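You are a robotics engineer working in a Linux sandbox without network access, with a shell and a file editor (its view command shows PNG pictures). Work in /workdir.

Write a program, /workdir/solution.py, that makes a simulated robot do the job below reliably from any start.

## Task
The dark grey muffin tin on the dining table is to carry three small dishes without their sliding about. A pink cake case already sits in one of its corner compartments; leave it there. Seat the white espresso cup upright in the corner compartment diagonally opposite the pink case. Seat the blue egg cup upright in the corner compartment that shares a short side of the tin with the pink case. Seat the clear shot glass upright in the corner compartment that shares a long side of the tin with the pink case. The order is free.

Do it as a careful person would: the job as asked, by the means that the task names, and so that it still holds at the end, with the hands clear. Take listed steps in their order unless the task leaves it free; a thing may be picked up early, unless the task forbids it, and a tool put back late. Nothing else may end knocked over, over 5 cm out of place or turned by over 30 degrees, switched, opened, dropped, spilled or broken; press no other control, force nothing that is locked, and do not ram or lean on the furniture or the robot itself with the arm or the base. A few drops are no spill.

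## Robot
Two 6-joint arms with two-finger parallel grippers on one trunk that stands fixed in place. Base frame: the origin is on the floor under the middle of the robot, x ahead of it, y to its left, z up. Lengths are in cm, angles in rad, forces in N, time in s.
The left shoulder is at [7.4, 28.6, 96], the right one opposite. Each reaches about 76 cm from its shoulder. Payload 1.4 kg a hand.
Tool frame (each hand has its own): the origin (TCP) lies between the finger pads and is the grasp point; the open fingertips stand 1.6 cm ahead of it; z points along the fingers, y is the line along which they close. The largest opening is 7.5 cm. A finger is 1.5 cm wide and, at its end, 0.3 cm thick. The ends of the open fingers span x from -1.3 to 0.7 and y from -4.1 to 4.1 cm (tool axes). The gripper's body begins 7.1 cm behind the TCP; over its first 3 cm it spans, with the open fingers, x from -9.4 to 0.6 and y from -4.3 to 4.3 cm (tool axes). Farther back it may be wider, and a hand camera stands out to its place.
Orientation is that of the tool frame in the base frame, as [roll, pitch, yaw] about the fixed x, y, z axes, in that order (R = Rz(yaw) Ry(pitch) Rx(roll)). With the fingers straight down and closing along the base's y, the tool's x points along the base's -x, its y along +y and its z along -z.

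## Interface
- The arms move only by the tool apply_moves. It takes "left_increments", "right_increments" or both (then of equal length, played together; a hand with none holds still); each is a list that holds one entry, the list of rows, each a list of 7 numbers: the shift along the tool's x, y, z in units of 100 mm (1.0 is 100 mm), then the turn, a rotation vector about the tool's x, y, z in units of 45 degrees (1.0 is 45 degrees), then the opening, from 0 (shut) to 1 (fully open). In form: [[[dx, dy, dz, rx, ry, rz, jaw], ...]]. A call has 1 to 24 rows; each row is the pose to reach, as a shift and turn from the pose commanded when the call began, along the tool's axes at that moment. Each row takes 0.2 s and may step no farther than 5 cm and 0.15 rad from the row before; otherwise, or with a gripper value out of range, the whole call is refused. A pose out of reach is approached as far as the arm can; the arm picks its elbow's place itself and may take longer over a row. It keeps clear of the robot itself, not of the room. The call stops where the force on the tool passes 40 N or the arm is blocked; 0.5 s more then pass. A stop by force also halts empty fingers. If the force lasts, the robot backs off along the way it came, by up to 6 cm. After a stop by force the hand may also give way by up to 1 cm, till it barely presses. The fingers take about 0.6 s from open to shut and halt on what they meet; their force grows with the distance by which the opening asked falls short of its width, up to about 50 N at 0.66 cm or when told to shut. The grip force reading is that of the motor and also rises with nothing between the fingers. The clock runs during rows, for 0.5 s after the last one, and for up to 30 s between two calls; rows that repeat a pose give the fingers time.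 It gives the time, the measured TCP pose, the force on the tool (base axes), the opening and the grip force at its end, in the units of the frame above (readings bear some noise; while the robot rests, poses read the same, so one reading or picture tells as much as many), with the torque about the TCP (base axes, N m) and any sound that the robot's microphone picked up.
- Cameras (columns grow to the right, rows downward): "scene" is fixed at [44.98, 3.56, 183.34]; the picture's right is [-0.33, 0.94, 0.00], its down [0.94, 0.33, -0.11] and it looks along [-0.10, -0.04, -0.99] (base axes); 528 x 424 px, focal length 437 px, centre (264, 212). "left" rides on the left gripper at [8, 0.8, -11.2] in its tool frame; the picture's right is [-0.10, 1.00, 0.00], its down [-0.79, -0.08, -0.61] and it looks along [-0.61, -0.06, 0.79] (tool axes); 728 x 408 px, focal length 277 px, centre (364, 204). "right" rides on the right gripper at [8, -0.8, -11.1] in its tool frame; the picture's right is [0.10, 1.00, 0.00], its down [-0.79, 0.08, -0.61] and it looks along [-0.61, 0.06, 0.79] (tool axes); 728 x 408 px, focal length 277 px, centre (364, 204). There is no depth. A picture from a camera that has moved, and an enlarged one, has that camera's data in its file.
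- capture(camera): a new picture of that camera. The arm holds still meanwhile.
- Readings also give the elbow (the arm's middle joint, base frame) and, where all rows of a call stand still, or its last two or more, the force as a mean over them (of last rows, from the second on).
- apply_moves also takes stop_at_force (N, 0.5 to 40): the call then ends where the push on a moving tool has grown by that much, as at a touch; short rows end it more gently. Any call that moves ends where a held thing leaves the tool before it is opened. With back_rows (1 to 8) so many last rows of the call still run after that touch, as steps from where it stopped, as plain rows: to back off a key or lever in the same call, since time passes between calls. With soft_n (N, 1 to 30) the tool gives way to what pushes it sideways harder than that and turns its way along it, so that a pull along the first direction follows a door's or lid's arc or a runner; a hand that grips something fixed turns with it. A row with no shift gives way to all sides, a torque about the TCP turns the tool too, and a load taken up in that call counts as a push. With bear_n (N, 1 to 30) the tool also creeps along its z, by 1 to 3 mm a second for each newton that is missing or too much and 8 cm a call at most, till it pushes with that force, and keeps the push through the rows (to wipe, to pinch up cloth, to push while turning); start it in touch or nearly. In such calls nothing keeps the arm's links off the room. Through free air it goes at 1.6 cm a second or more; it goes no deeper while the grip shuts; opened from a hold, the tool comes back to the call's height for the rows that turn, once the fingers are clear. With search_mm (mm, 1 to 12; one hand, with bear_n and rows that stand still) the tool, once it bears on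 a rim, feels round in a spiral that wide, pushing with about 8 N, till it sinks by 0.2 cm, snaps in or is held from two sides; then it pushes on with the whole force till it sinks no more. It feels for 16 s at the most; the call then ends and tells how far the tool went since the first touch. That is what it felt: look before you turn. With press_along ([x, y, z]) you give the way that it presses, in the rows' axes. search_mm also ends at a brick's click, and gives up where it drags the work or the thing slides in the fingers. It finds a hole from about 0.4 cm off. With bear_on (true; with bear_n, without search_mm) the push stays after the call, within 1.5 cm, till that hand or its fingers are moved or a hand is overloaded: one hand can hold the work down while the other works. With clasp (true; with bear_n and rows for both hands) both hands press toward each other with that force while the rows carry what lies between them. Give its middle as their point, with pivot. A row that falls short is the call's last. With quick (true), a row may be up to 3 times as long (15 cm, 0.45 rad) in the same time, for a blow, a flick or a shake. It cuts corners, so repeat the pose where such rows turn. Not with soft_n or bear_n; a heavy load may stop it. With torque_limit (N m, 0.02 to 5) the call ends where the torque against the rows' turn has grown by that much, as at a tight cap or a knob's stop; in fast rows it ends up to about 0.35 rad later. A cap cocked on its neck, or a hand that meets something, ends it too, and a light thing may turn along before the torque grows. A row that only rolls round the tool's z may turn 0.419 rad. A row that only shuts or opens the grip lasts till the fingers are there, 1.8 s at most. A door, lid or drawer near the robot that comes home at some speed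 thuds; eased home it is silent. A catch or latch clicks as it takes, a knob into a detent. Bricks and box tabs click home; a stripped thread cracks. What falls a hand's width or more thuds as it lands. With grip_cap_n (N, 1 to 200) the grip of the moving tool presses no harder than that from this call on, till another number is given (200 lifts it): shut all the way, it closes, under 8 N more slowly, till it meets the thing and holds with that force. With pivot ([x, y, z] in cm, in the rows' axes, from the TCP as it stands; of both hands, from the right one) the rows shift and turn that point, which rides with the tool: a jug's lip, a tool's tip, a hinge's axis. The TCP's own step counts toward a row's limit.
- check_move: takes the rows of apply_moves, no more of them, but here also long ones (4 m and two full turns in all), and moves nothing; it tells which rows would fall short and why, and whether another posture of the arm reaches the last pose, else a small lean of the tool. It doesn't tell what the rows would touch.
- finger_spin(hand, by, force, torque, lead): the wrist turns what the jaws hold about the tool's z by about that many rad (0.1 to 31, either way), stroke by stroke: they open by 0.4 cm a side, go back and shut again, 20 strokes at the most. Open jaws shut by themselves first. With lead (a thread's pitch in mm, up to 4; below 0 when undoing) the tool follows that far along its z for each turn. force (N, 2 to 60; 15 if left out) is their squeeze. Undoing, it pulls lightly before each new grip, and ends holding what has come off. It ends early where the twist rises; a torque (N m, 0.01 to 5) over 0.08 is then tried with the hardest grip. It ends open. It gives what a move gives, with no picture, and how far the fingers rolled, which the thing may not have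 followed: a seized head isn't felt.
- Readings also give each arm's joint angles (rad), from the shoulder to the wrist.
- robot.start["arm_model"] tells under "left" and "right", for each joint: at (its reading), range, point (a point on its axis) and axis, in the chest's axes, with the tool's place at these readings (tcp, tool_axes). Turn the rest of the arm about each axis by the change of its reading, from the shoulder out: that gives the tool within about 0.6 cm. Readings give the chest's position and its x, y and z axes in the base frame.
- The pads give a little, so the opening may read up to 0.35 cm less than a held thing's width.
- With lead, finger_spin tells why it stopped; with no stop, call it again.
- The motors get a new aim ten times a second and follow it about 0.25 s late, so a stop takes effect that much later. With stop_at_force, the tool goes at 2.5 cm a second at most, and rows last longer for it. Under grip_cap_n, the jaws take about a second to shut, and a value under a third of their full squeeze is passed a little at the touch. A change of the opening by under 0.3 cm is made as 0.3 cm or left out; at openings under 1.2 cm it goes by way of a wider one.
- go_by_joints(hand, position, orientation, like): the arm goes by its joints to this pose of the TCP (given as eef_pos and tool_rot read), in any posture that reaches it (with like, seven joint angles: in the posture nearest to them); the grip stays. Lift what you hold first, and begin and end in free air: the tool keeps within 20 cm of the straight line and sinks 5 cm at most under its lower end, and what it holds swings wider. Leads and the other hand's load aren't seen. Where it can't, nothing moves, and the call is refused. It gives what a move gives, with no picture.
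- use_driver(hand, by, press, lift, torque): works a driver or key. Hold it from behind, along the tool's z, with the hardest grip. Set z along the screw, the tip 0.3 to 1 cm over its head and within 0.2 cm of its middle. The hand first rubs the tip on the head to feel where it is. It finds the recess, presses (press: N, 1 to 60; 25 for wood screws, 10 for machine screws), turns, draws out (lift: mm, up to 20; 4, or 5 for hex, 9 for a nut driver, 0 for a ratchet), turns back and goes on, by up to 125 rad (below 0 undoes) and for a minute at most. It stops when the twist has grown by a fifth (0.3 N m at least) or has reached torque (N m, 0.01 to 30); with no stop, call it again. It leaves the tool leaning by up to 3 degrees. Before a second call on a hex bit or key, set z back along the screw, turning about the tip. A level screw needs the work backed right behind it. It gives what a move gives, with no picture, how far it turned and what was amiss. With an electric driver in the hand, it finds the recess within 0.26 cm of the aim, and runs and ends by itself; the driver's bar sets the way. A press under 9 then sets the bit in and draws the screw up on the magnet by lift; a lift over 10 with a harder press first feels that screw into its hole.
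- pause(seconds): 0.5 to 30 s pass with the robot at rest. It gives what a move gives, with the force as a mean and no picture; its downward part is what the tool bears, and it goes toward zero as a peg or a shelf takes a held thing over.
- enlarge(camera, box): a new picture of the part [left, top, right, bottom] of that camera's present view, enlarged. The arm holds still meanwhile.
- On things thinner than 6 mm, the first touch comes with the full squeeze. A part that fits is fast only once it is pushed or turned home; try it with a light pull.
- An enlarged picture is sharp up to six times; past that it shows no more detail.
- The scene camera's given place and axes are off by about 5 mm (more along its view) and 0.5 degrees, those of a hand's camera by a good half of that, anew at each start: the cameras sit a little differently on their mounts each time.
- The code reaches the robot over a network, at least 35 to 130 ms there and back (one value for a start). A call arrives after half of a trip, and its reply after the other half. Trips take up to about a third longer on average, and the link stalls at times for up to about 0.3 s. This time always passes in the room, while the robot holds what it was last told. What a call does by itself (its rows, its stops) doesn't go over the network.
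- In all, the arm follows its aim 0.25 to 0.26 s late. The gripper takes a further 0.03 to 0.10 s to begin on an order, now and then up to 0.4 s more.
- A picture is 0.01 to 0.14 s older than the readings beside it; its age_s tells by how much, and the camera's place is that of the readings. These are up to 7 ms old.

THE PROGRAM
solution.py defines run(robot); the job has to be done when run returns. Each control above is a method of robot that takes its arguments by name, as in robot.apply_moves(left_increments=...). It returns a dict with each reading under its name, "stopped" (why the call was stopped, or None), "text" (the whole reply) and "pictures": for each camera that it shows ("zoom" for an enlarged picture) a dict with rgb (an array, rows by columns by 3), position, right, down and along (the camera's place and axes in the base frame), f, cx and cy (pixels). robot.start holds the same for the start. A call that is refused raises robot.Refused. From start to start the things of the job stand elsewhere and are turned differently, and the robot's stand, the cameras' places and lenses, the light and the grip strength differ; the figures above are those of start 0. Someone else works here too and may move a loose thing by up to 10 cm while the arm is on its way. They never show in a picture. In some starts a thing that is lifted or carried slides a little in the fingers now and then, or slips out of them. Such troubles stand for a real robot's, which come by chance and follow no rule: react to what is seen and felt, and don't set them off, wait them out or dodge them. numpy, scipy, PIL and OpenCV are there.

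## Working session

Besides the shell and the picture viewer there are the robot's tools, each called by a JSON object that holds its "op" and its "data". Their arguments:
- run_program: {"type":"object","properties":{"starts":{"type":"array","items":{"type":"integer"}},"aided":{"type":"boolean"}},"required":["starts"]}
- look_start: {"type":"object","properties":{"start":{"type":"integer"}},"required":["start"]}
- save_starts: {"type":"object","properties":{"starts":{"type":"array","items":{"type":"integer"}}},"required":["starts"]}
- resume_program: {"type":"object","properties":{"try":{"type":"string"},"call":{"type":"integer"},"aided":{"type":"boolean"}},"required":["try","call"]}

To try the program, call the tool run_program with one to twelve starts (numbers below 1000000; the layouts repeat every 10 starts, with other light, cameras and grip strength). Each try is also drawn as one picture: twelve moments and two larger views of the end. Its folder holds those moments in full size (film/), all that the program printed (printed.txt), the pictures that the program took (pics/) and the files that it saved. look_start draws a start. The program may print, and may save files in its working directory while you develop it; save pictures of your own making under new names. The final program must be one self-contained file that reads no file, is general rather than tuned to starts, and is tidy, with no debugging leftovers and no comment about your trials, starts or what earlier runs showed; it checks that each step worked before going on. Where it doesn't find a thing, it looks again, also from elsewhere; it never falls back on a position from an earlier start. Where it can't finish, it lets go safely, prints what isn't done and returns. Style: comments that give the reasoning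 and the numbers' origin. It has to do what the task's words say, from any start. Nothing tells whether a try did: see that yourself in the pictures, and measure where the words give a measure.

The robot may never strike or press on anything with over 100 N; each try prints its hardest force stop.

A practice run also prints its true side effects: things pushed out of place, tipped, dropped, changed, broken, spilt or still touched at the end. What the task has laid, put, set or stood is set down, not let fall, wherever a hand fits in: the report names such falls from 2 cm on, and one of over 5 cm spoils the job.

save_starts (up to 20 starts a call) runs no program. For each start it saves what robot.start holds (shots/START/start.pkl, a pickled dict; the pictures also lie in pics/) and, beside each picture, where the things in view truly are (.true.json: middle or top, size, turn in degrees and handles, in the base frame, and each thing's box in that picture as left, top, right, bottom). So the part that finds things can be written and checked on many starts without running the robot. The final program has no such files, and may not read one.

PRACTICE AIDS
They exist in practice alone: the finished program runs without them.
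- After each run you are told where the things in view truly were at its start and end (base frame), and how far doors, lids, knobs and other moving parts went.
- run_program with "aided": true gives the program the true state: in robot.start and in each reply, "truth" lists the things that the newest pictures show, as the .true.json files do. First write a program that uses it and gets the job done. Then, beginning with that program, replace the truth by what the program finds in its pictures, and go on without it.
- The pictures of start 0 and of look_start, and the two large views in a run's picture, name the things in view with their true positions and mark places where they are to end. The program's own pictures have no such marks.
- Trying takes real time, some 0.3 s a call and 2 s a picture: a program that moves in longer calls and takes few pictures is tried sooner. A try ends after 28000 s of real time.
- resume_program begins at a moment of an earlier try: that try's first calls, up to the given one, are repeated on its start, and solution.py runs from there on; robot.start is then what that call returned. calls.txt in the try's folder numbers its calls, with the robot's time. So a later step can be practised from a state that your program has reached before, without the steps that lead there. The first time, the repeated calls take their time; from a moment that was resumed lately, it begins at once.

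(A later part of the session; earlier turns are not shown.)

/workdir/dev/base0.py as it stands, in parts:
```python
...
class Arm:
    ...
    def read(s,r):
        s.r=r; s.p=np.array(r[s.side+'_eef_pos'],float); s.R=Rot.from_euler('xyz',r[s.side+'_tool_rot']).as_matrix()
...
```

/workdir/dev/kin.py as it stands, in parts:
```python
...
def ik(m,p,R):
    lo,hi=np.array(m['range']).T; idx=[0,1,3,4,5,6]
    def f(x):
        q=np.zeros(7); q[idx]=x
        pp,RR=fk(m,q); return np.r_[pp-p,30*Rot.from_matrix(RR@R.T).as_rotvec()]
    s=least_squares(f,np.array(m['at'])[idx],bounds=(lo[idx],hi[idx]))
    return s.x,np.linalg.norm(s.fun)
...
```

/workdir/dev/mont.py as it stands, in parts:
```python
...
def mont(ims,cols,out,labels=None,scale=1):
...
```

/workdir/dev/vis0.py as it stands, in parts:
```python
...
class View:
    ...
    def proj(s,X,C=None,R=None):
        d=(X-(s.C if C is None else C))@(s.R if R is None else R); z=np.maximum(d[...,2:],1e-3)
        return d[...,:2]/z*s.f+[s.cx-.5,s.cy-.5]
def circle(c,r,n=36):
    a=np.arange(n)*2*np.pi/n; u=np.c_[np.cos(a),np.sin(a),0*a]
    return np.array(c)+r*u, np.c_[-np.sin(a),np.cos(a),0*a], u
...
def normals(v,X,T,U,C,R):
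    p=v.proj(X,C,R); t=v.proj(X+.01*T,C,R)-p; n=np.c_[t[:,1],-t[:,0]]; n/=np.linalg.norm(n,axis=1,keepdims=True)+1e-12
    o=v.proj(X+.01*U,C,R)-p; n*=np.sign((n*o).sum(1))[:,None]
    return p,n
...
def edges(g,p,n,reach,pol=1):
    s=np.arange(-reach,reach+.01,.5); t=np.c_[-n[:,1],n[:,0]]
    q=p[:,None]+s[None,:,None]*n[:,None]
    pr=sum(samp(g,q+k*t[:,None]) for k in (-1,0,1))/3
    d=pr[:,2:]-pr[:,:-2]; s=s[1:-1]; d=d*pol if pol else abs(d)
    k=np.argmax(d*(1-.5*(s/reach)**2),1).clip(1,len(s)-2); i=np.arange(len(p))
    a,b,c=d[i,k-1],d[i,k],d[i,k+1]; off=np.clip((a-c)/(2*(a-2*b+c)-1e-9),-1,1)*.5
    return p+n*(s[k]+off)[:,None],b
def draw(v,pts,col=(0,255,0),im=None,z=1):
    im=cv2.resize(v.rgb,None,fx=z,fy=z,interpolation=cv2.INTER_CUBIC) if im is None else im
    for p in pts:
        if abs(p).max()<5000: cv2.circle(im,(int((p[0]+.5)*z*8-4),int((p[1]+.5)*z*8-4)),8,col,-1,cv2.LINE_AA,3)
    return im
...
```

{"op": "run_program", "data": {"starts": [1,2], "aided": true}}

```text
start 1: the program ran to its end; ended at 96 s after 66 calls; force stops 0; side effects: none; picture: runs/005_start1/film.png
truly, at the start (base frame, cm): espresso cup middle [46.0, -29.0, 78.8], turned -90.0 degrees; muffin tin top [52.3, -17.0, 76.5], turned -90.0 degrees; egg cup middle [44.1, 19.1, 78.4], turned 95.0 degrees; muffin tin top [52.3, 7.0, 76.5], turned -90.0 degrees; shot glass middle [38.1, -30.1, 78.8], turned -90.0 degrees; muffin tin top [35.7, -17.0, 76.4], turned -90.0 degrees; cake case middle [35.7, 7.0, 78.1], turned -90.0 degrees; muffin tin middle [44.0, -5.0, 77.7], turned -90.0 degrees
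truly, at the end (base frame, cm): espresso cup middle [46.0, -29.0, 78.8], turned -90.0 degrees; muffin tin top [52.3, -17.0, 76.5], turned -90.0 degrees; egg cup middle [44.1, 19.1, 78.4], turned 95.0 degrees; muffin tin top [52.3, 7.0, 76.5], turned -90.0 degrees; shot glass middle [38.1, -30.1, 78.8], turned -90.0 degrees; muffin tin top [35.7, -17.0, 76.4], turned -90.0 degrees; cake case middle [35.7, 7.0, 78.1], turned -90.0 degrees; lemon middle [65.3, 39.5, 79.7], turned -86.0 degrees
[ 0.13 -0.1  -0.31] rot [0.1 0.4 0.1] F [1.9, -0.6, -0.9] gap 7.49 0.0 None [] 2.4s
 t 66.3 cmd [41.49 27.22 91.81] err [ 0.16 -0.06 -0.16] rot [0.1 0.3 0.1] F [4.0, -0.8, 0.8] gap 7.49 0.0 None [] 2.7s
 t 68.1 cmd [39.66 24.22 90.7 ] err [ 0.    0.02 -0.21] rot [ 0.   0.7 -0.3] F [3.5, 1.2, 0.3] gap 7.49 0.1 None [] 5.5s
 t 69.1 cmd [39.51 24.07 90.76] err [ 0.04  0.06 -0.22] rot [ 0.1  0.7 -0.3] F [3.2, 0.5, 1.1] gap 7.49 0.2 None [] 2.9s
 t 70.1 cmd [39.89 24.29 91.  ] err [-0.29 -0.04 -0.41] rot [ 0.   0.7 -0.2] F [-2.1, 0.0, -1.3] gap 7.49 0.0 None [] 2.8s
 t 72.3 cmd [43.56 26.58 94.51] err [-0.19 -0.04 -0.07] rot [ 0.2 -0.   0.2] F [-3.0, -0.6, -1.8] gap 7.49 0.1 None [] 5.3s
 t 73.4 cmd [43.71 26.58 94.17] err [-0.29 -0.05 -0.06] rot [0.1 0.4 0.1] F [-3.0, -0.2, -1.2] gap 7.49 0.0 None [] 1.9s
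 t 74.4 cmd [43.7  26.35 93.87] err [-0.15  0.06  0.23] rot [ 0.2  0.1 -0.1] F [-2.2, 0.4, 0.2] gap 7.49 0.1 None [] 2.4s
 t 76.2 cmd [42.04 27.71 90.77] err [ 0.07 -0.05 -0.21] rot [0.2 0.8 0.1] F [3.0, -0.7, 1.0] gap 7.49 0.0 None [] 4.7s
 t 77.2 cmd [42.25 27.73 90.49] err [0.14 0.01 0.14] rot [0.1 0.1 0.1] F [1.1, -0.7, 0.6] gap 7.49 0.1 None [] 2.5s
 t 78.2 cmd [42.62 27.65 90.33] err [-0.15  0.08  0.17] rot [0.1 0.1 0.1] F [-2.3, -0.5, 0.7] gap 7.49 0.2 None [] 2.0s
 t 80.5 cmd [44.08 23.75 93.4 ] err [-0.06  0.11 -0.07] rot [-0.1  0.  -0.4] F [-3.5, 1.7, -1.7] gap 7.49 0.1 None [] 4.2s
 t 81.5 cmd [43.83 23.66 93.19] err [0.15 0.1  0.17] rot [-0.1 -0.1 -0.3] F [0.5, 0.6, 1.8] gap 7.49 0.1 None [] 2.5s
 t 82.5 cmd [44.11 23.57 93.57] err [-0.18  0.08 -0.09] rot [-0.1  0.1 -0.3] F [-3.2, 1.8, -1.2] gap 7.49 0.1 None [] 2.0s
 t 84.5 cmd [42.75 27.16 92.13] err [ 0.06 -0.08 -0.18] rot [0.2 0.8 0.1] F [2.4, -1.1, 2.0] gap 7.49 0.0 None [] 3.5s
 t 85.5 cmd [42.6  27.08 92.48] err [ 0.22 -0.02 -0.24] rot [0.2 0.3 0.2] F [2.8, -0.4, -0.7] gap 7.49 0.1 None [] 1.7s
 t 86.6 cmd [42.36 27.47 92.69] err [ 0.37 -0.08 -0.11] rot [ 0.1 -0.   0.1] F [3.2, -0.6, 0.0] gap 7.49 0.1 None [] 2.3s
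 t 88.0 cmd [41.16 26.85 91.29] err [-0.01  0.19 -0.22] rot [ 0.1  0.8 -0.2] F [3.7, 1.5, 0.5] gap 7.49 0.1 None [] 2.4s
 t 89.0 cmd [41.06 26.85 90.9 ] err [ 0.06  0.09 -0.1 ] rot [-0.   0.6 -0.3] F [3.3, 1.1, 0.1] gap 7.49 0.1 None [] 1.8s
 t 90.0 cmd [41.06 27.23 90.73] err [ 0.01 -0.11 -0.02] rot [-0.   0.6 -0.1] F [2.9, -1.0, -0.3] gap 7.49 0.1 None [] 2.4s
 t 95.8 cmd [ 25.  42. 100.] err [ 0.01 -0.09 -0.09] rot [ 0.1  0.6 -0.1] F [0.9, -0.2, -0.6] gap 7.49 0.0 None [] 5.4s

start 2: the program ran to its end; ended at 96 s after 66 calls; force stops 0; side effects: none; picture: runs/005_start2/film.png
truly, at the start (base frame, cm): espresso cup middle [49.5, -27.2, 78.8], turned -7.0 degrees; muffin tin top [57.3, -17.0, 76.5], turned -90.0 degrees; egg cup middle [54.2, 25.1, 78.4], turned 67.0 degrees; muffin tin top [57.3, 7.0, 76.5], turned -90.0 degrees; shot glass middle [38.2, -30.4, 78.8], turned 142.0 degrees; muffin tin top [40.7, -17.0, 76.4], turned -90.0 degrees; cake case middle [40.7, 7.0, 78.1], turned -90.0 degrees; muffin tin middle [49.0, -5.0, 77.7], turned -90.0 degrees
truly, at the end (base frame, cm): espresso cup middle [49.5, -27.2, 78.8], turned -7.0 degrees; muffin tin top [57.3, -17.0, 76.5], turned -90.0 degrees; egg cup middle [54.2, 25.1, 78.4], turned 67.0 degrees; muffin tin top [57.3, 7.0, 76.5], turned -90.0 degrees; shot glass middle [38.2, -30.4, 78.8], turned 142.0 degrees; muffin tin top [40.7, -17.0, 76.4], turned -90.0 degrees; cake case middle [40.7, 7.0, 78.1], turned -90.0 degrees
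27.26 91.92] err [ 0.05 -0.07 -0.29] rot [0.1 0.3 0.3] F [0.4, -0.6, -1.4] gap 7.5 0.0 None [] 2.4s
 t 66.6 cmd [41.49 27.22 91.81] err [ 0.15 -0.03 -0.17] rot [0.1 0.2 0.3] F [2.3, -0.7, -0.1] gap 7.5 0.0 None [] 2.8s
 t 68.4 cmd [39.66 24.22 90.7 ] err [-0.06  0.14 -0.18] rot [-0.1  0.5 -0.4] F [1.9, 1.0, -0.1] gap 7.5 0.1 None [] 4.0s
 t 69.5 cmd [39.51 24.07 90.76] err [ 0.06  0.11 -0.18] rot [-0.1  0.4 -0.4] F [4.1, 0.8, 0.4] gap 7.5 0.0 None [] 3.2s
 t 70.5 cmd [39.89 24.29 91.  ] err [-0.32  0.01 -0.41] rot [-0.1  0.5 -0.2] F [-0.6, 0.5, -1.7] gap 7.5 0.1 None [] 2.6s
 t 72.7 cmd [43.56 26.58 94.51] err [-0.1  -0.01  0.08] rot [ 0.  -0.4  0.3] F [-5.2, -0.8, -2.6] gap 7.5 0.0 None [] 4.6s
 t 73.7 cmd [43.71 26.58 94.17] err [-0.22 -0.02  0.04] rot [0.1 0.2 0.3] F [-3.0, -0.2, -0.5] gap 7.5 0.0 None [] 2.3s
 t 74.7 cmd [43.7  26.35 93.87] err [0.02 0.08 0.38] rot [ 0.  -0.4  0.1] F [-0.7, -0.4, 1.3] gap 7.5 0.0 None [] 2.8s
 t 76.6 cmd [42.04 27.71 90.77] err [ 0.03 -0.07 -0.31] rot [0.1 0.6 0.3] F [3.4, -1.0, -0.4] gap 7.5 0.0 None [] 4.1s
 t 77.6 cmd [42.25 27.73 90.49] err [ 0.11 -0.08  0.09] rot [ 0.1 -0.1  0.3] F [2.0, -1.1, 1.0] gap 7.5 0.0 None [] 2.2s
 t 78.6 cmd [42.62 27.65 90.33] err [-0.2   0.02  0.1 ] rot [0.1 0.  0.3] F [-1.4, -0.9, 0.1] gap 7.5 0.1 None [] 2.1s
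 t 80.8 cmd [44.08 23.75 93.4 ] err [-0.03  0.06 -0.01] rot [-0.2 -0.3 -0.4] F [-3.3, 1.4, -0.2] gap 7.5 0.0 None [] 4.6s
 t 81.8 cmd [43.83 23.66 93.19] err [0.16 0.01 0.18] rot [-0.2 -0.4 -0.4] F [0.7, 1.3, 0.6] gap 7.5 0.0 None [] 2.5s
 t 82.8 cmd [44.11 23.57 93.57] err [-0.18  0.09 -0.12] rot [-0.2 -0.1 -0.4] F [-3.2, 1.2, -1.4] gap 7.5 0.1 None [] 2.0s
 t 84.9 cmd [42.75 27.16 92.13] err [-0.   -0.04 -0.29] rot [0.1 0.6 0.3] F [3.9, -0.9, 0.0] gap 7.5 0.1 None [] 3.4s
 t 85.9 cmd [42.6  27.08 92.48] err [ 0.11  0.01 -0.29] rot [0.1 0.1 0.3] F [2.8, -1.2, -1.2] gap 7.5 0.1 None [] 2.0s
 t 86.9 cmd [42.36 27.47 92.69] err [ 0.26 -0.1  -0.13] rot [ 0.1 -0.2  0.3] F [3.2, -1.4, 0.5] gap 7.5 0.0 None [] 2.5s
 t 88.3 cmd [41.16 26.85 91.29] err [ 0.04  0.09 -0.12] rot [-0.   0.5 -0.2] F [2.2, 0.6, 0.6] gap 7.5 0.0 None [] 2.5s
 t 89.3 cmd [41.06 26.85 90.9 ] err [ 0.11  0.1  -0.02] rot [-0.   0.3 -0.2] F [3.7, 1.5, 1.5] gap 7.5 0.0 None [] 1.9s
 t 90.3 cmd [41.06 27.23 90.73] err [ 0.08 -0.1  -0.03] rot [-0.   0.2  0. ] F [2.0, -1.4, 0.3] gap 7.5 0.0 None [] 1.8s
 t 96.2 cmd [ 25.  42. 100.] err [-0.02 -0.07 -0.15] rot [0.1 0.3 0.2] F [-2.0, -2.8, -4.5] gap 7.5 0.2 None [] 4.4s
```

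```bash
cd /workdir; python3 -c "import matplotlib" 2>&1; cat > dev/t2.py <<'EOF'
import sys; sys.path.insert(0,'dev')
from kin import *
import cv2
im=np.full((4*200,6*250,3),255,np.uint8); row=0
for run in ['runs/005_start1','runs/005_start2']:
    M,out=pickle.load(open(run+'/moves.pkl','rb'))
    for side in('right','left'):
        m=M[side]; o=[x for x in out if x[0]==side]
        qc=np.array([ik(m,x[1],x[2])[0] for x in o]); qa=np.array([ik(m,x[3],x[4])[0] for x in o]); qr=np.array([x[5] for x in o])[:,[0,1,3,4,5,6]]
        print(side,'model-vs-read',np.round(abs(qa-qr).max(0)*1000,1),'pause drift',np.round(o[-1][3]-o[-2][3],2))
        d=(qc[2:-1]-qa[1:-2])*1000; e=(qc-qa)[2:-1]*1000
        for j in range(6):
            cv2.line(im,(j*250,row*200+100),(j*250+250,row*200+100),(200,200,200)); cv2.line(im,(j*250+125,row*200),(j*250+125,row*200+200),(200,200,200)); cv2.rectangle(im,(j*250,row*200),(j*250+250,row*200+200),(0,0,0))
            for a,b in zip(d[:,j],e[:,j]): cv2.circle(im,(int(j*250+125+np.clip(a,-60,60)*2),int(row*200+100-b*4)),2,(255,0,0),-1)
        print('   +',np.round([np.median(e[d[:,j]>25,j]) if (d[:,j]>25).any() else 0 for j in range(6)],1),'-',np.round([np.median(e[d[:,j]<-25,j]) if (d[:,j]<-25).any() else 0 for j in range(6)],1))
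        row+=1
cv2.imwrite('v/a.png',im)
EOF
python3 dev/t2.py
```

```text
Traceback (most recent call last):
  File "<string>", line 1, in <module>
    import matplotlib
ModuleNotFoundError: No module named 'matplotlib'
right model-vs-read [2.  1.8 3.1 2.5 1.9 2.6] pause drift [-0.01  0.02  0.06]
   + [ 3.1 13.6  9.4  9.   3.3  4.2] - [ -5.5 -12.7 -11.7  -8.5  -9.5  -6.3]
left model-vs-read [1.5 2.6 2.3 2.  2.6 2.2] pause drift [-0.01  0.01 -0.01]
   + [ 4.6  4.4 11.4  3.5  6.8  8.2] - [ -3.8 -14.1  -7.6 -10.3  -6.2  -4.1]
right model-vs-read [1.6 1.6 3.4 2.4 2.3 2.2] pause drift [-0.01 -0.01  0.  ]
   + [ 2.  11.7  9.1  8.5  5.7  6. ] - [ -3.6 -12.   -9.8  -7.6  -7.2  -5.9]
left model-vs-read [2.2 1.6 2.5 2.1 2.3 1.9] pause drift [-0.01  0.02  0.  ]
   + [5.5 7.6 4.9 9.2 8.1 8.8] - [ -3.   -9.4 -10.3  -3.2  -5.2  -5.8]
```

View /workdir/v/a.png

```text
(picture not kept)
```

```bash
cd /workdir; ls . dev runs; cat > dev/t3.py <<'EOF'
# fingertips in the start pictures
import sys; sys.path.insert(0,'dev')
from vis0 import *; from mont import mont
ims=[]
for side,cs in (('right',[(283,160),(433,172)]),('left',[(290,172),(439,160)])):
    for s in (0,3,5,9,12,16):
        st=pickle.load(open(f'shots/{s}/start.pkl','rb')); v=View(st['pictures'][side])
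        R=Rot.from_euler('xyz',st[side+'_tool_rot']).as_matrix()
        print(side,s,np.round(R.T@(v.C-st[side+'_eef_pos']),2),np.round(np.degrees(Rot.from_matrix(R.T@v.R).as_rotvec()),2))
        ims.append(cv2.resize(v.rgb[140:220,250:480],None,fx=2,fy=2,interpolation=cv2.INTER_CUBIC))
mont(ims,3,'v/a.png')
EOF
python3 dev/t3.py
```

```text
.:
dev
pics
runs
shots
solution.py
start0
v

dev:
base0.py
kin.py
mont.py
t1.py
t2.py
vis0.py

runs:
002_start5
003_start0
004_start0
005_start1
005_start2
right 0 [  7.99  -0.81 -11.11] [-30.61 -27.65  81.03]
right 3 [  7.99  -0.78 -11.12] [-30.61 -27.6   81.12]
right 5 [  8.01  -0.79 -11.11] [-30.69 -27.8   81.17]
right 9 [  8.03  -0.79 -11.11] [-30.43 -27.68  81.15]
right 12 [  7.99  -0.77 -11.1 ] [-30.56 -27.65  81.1 ]
right 16 [  8.    -0.76 -11.12] [-30.48 -27.77  81.15]
left 0 [  8.01   0.84 -11.14] [-28.46 -31.37  91.6 ]
left 3 [  8.04   0.77 -11.15] [-28.56 -31.34  91.71]
left 5 [  8.01   0.72 -11.12] [-28.56 -31.38  91.74]
left 9 [  8.03   0.79 -11.15] [-28.38 -31.33  91.81]
left 12 [  7.99   0.75 -11.18] [-28.41 -31.31  91.69]
left 16 [  8.03   0.8  -11.15] [-28.24 -31.4   91.79]
```

View /workdir/v/a.png

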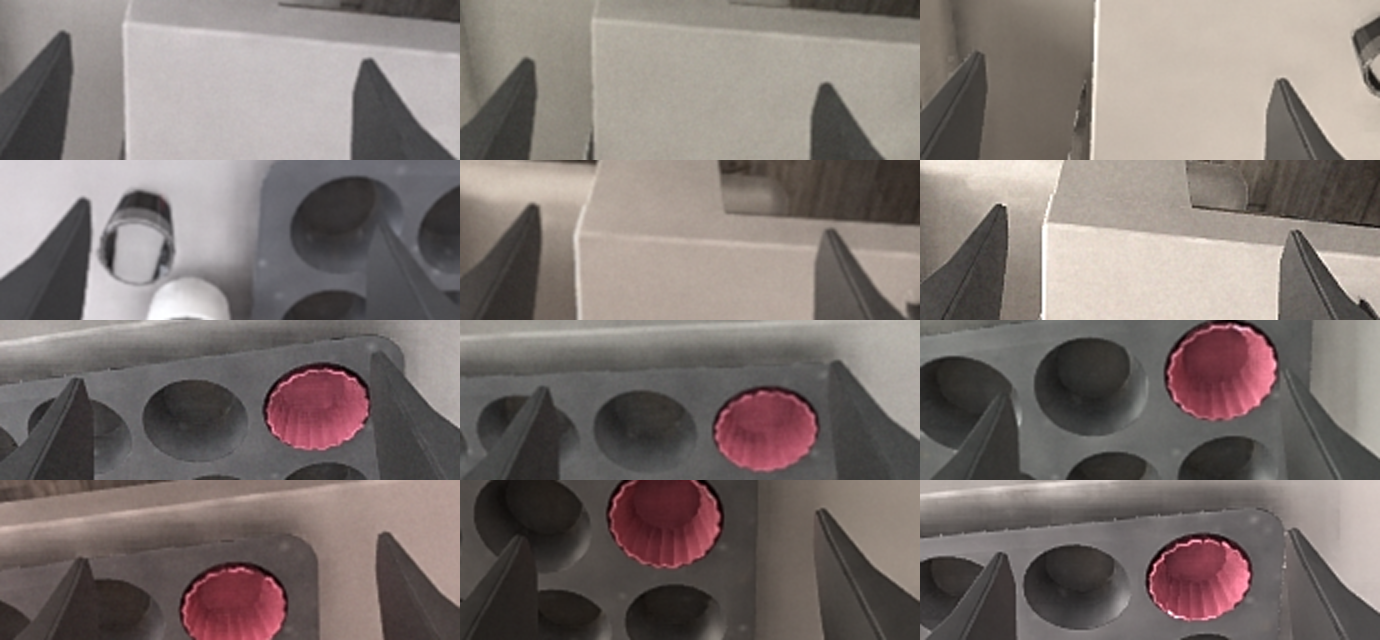

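```bash
cd /workdir; cat > dev/t4.py <<'EOF'
# bundle-fit the fingertip outline (tool frame) over the start pictures
import sys,glob; sys.path.insert(0,'dev')
from vis0 import *; from mont import mont
views=[]
for d in sorted(glob.glob('shots/*/start.pkl'),key=lambda s:int(s.split('/')[1])):
    st=pickle.load(open(d,'rb'))
    for side in ('right','left'):
        v=View(st['pictures'][side]); R=Rot.from_euler('xyz',st[side+'_tool_rot']).as_matrix()
        v.C,v.R=R.T@(v.C-st[side+'_eef_pos']),R.T@v.R; v.side=side; v.g=cv2.GaussianBlur(v.L.mean(2),(0,0),.8); del v.L; views.append(v)
v=views[0]
pairs=[((215,213),(492,236)),((255,188),(459,206)),((280.5,156),(434.5,169.5)),((284.5,157),(431,170)),((286,178),(426.5,189)),((281,215),(427,225))]
V=np.array([least_squares(lambda X:np.r_[v.proj(X*[1,-1,1])-a,v.proj(X)-b],[0,4,0]).x for a,b in pairs]); print(np.round(V,2))
def outline(V):
    P,T,U=[],[],[]
    for sg in (1,-1):
        for a,b,n,u in ((0,1,6,(0,1,.3)),(1,2,8,(0,1,.3)),(2,3,2,(1,0,1)),(3,4,6,(0,-1,0)),(4,5,6,(0,-1,0))):
            for t in (np.arange(n)+.5)/n: P.append((V[a]+t*(V[b]-V[a]))*[1,sg,1]); T.append((V[b]-V[a])*[1,sg,1]); U.append(np.array(u)*[1,sg,1])
    return np.array(P),np.array(T),np.array(U,float)
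X,T,U=outline(V); good=[]
for v in views:
    gs=cv2.GaussianBlur(v.g,(0,0),1.2); gx,gy=cv2.Sobel(gs,-1,1,0)/8,cv2.Sobel(gs,-1,0,1)/8; m=np.hypot(gx,gy)+.02; gx/=m; gy/=m
    p,n=normals(v,X,T,U,v.C,v.R)
    G=np.stack(np.meshgrid(np.arange(-1.2,1.21,.06),np.arange(-1.2,1.21,.06),np.arange(-1.2,1.21,.3)),-1).reshape(-1,3)@v.R.T
    q=v.proj(X[None]-G[:,None]).round().astype(int); sc=(gx[q[...,1],q[...,0]]*n[:,0]+gy[q[...,1],q[...,0]]*n[:,1]).mean(1)
    v.t=G[sc.argmax()]; v.sc=sc.max()
    if v.sc>.55: good.append(v)
print(len(good),'of',len(views))
for it in range(5):
    X,T,U=outline(V); obs=[]
    for v in good:
        p,n=normals(v,X,T,U,v.C+v.t,v.R); e,w=edges(v.g,p,n,3 if it<2 else 2); obs.append((e,n,w>.05))
    def f(x):
        VV=x[:18].reshape(6,3); X=outline(VV)[0]; t=x[18:].reshape(-1,3)
        return np.concatenate([((v.proj(X,v.C+tt,v.R)-e)*n).sum(1)*ok for v,tt,(e,n,ok) in zip(good,t,obs)]+[t.ravel()*.5,(VV-V).ravel()*2,(VV[3:,1]-3.75)*10])
    s=least_squares(f,np.r_[V.ravel(),np.ravel([v.t for v in good])],loss='soft_l1',f_scale=.5,max_nfev=8)
    V=s.x[:18].reshape(6,3)
    for v,t in zip(good,s.x[18:].reshape(-1,3)): v.t=t
    print(it,np.median(abs(s.fun)))
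print(np.round(V,2).tolist()); t=np.array([v.t for v in good]); print('mean',t.mean(0).round(2),'sd',t.std(0).round(2),'max',abs(t).max(0).round(2))
X=outline(V)[0]
mont([draw(v,v.proj(X,v.C+v.t,v.R),z=2)[280:480,400:1000] for v in good[:6]],2,'v/a.png')
EOF
time python3 dev/t4.py
```

```text
[[-3.64  8.7   1.78]
 [-2.78  6.73  3.52]
 [-4.12  6.83 10.44]
 [-3.93  6.37  9.98]
 [-5.36  6.13  8.99]
 [-6.79  5.93  5.81]]
27 of 40
0 0.18418711972448734
1 0.14791354368441983
2 0.14059749884342115
3 0.1396349860695531
4 0.13619760486379073
[[-3.12, 7.64, 1.3], [-3.25, 6.62, 4.06], [-3.25, 5.91, 8.08], [-3.41, 5.59, 8.16], [-5.0, 5.6, 8.24], [-7.13, 5.58, 5.67]]
mean [-0.36 -0.02  0.58] sd [0.32 0.43 0.38] max [0.93 0.74 1.3 ]
real	0m4.984s
user	0m6.788s
sys	0m0.411s
```

{"op": "save_starts", "data": {"starts": [20,21,22,23,24,25,26,27,28,29,30,31,32,33,34,35,36,37,38,39]}}

```text
shots/20: start.pkl, pics/000_scene.true.json, pics/000_right.true.json, pics/000_left.true.json
shots/21: start.pkl, pics/000_scene.true.json, pics/000_right.true.json, pics/000_left.true.json
shots/22: start.pkl, pics/000_scene.true.json, pics/000_right.true.json, pics/000_left.true.json
shots/23: start.pkl, pics/000_scene.true.json, pics/000_right.true.json, pics/000_left.true.json
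shots/24: start.pkl, pics/000_scene.true.json, pics/000_right.true.json, pics/000_left.true.json
shots/25: start.pkl, pics/000_scene.true.json, pics/000_right.true.json, pics/000_left.true.json
shots/26: start.pkl, pics/000_scene.true.json, pics/000_right.true.json, pics/000_left.true.json
shots/27: start.pkl, pics/000_scene.true.json, pics/000_right.true.json, pics/000_left.true.json
shots/28: start.pkl, pics/000_scene.true.json, pics/000_right.true.json, pics/000_left.true.json
shots/29: start.pkl, pics/000_scene.true.json, pics/000_right.true.json, pics/000_left.true.json
shots/30: start.pkl, pics/000_scene.true.json, pics/000_right.true.json, pics/000_left.true.json
shots/31: start.pkl, pics/000_scene.true.json, pics/000_right.true.json, pics/000_left.true.json
shots/32: start.pkl, pics/000_scene.true.json, pics/000_right.true.json, pics/000_left.true.json
shots/33: start.pkl, pics/000_scene.true.json, pics/000_right.true.json, pics/000_left.true.json
shots/34: start.pkl, pics/000_scene.true.json, pics/000_right.true.json, pics/000_left.true.json
shots/35: start.pkl, pics/000_scene.true.json, pics/000_right.true.json, pics/000_left.true.json
shots/36: start.pkl, pics/000_scene.true.json, pics/000_right.true.json, pics/000_left.true.json
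shots/37: start.pkl, pics/000_scene.true.json, pics/000_right.true.json, pics/000_left.true.json
shots/38: start.pkl, pics/000_scene.true.json, pics/000_right.true.json, pics/000_left.true.json
shots/39: start.pkl, pics/000_scene.true.json, pics/000_right.true.json, pics/000_left.true.json
```

```bash
cd /workdir; python3 - <<'EOF'
s=open('dev/t4.py').read()
old=s[s.index("V=np.array([least_squares(lambda X"):s.index("def outline")]
new='''def cons(V): return np.r_[V[3:,1]-3.75,V[2,1]-4.02,V[1,0]-V[2,0]-.3,V[0,0]-V[2,0]-.5]
def f0(x):
    V=x[:18].reshape(6,3); C=v.C+[0,x[18],0]
    return np.r_[np.ravel([np.r_[v.proj(X*[1,-1,1],C)-a,v.proj(X,C)-b] for X,(a,b) in zip(V,pairs)]),cons(V)*100]
x=least_squares(f0,np.r_[np.tile([0,4,0],6),0]).x; V=x[:18].reshape(6,3); print(np.round(V,2),x[18])
'''
s=s.replace(old,new).replace("(VV-V).ravel()*2,(VV[3:,1]-3.75)*10]","(VV-V).ravel()*.5,cons(VV)*100,t.mean(0)*100]").replace("max_nfev=8","max_nfev=15")
open('dev/t4.py','w').write(s)
EOF
time python3 dev/t4.py
```

```text
[[ 1.36  4.96 -3.76]
 [ 1.16  4.27 -1.83]
 [ 0.86  4.02  1.58]
 [ 0.97  3.75  1.31]
 [-0.18  3.75  1.19]
 [-1.35  3.75 -0.41]] 0.3219846507163855
65 of 80
0 0.1587871384220445
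1 0.13992263363079716
2 0.11825159455012224
3 0.10317293690946552
4 0.09196314752262531
[[1.01, 9.45, -14.22], [0.7, 4.41, -1.31], [0.52, 4.03, 1.67], [0.53, 3.75, 1.52], [-0.52, 3.75, 1.53], [-1.97, 3.75, -0.11]]
mean [-0.   -0.01  0.  ] sd [0.25 0.16 0.26] max [0.57 0.47 0.59]
real	0m22.966s
user	0m31.426s
sys	0m0.915s
```

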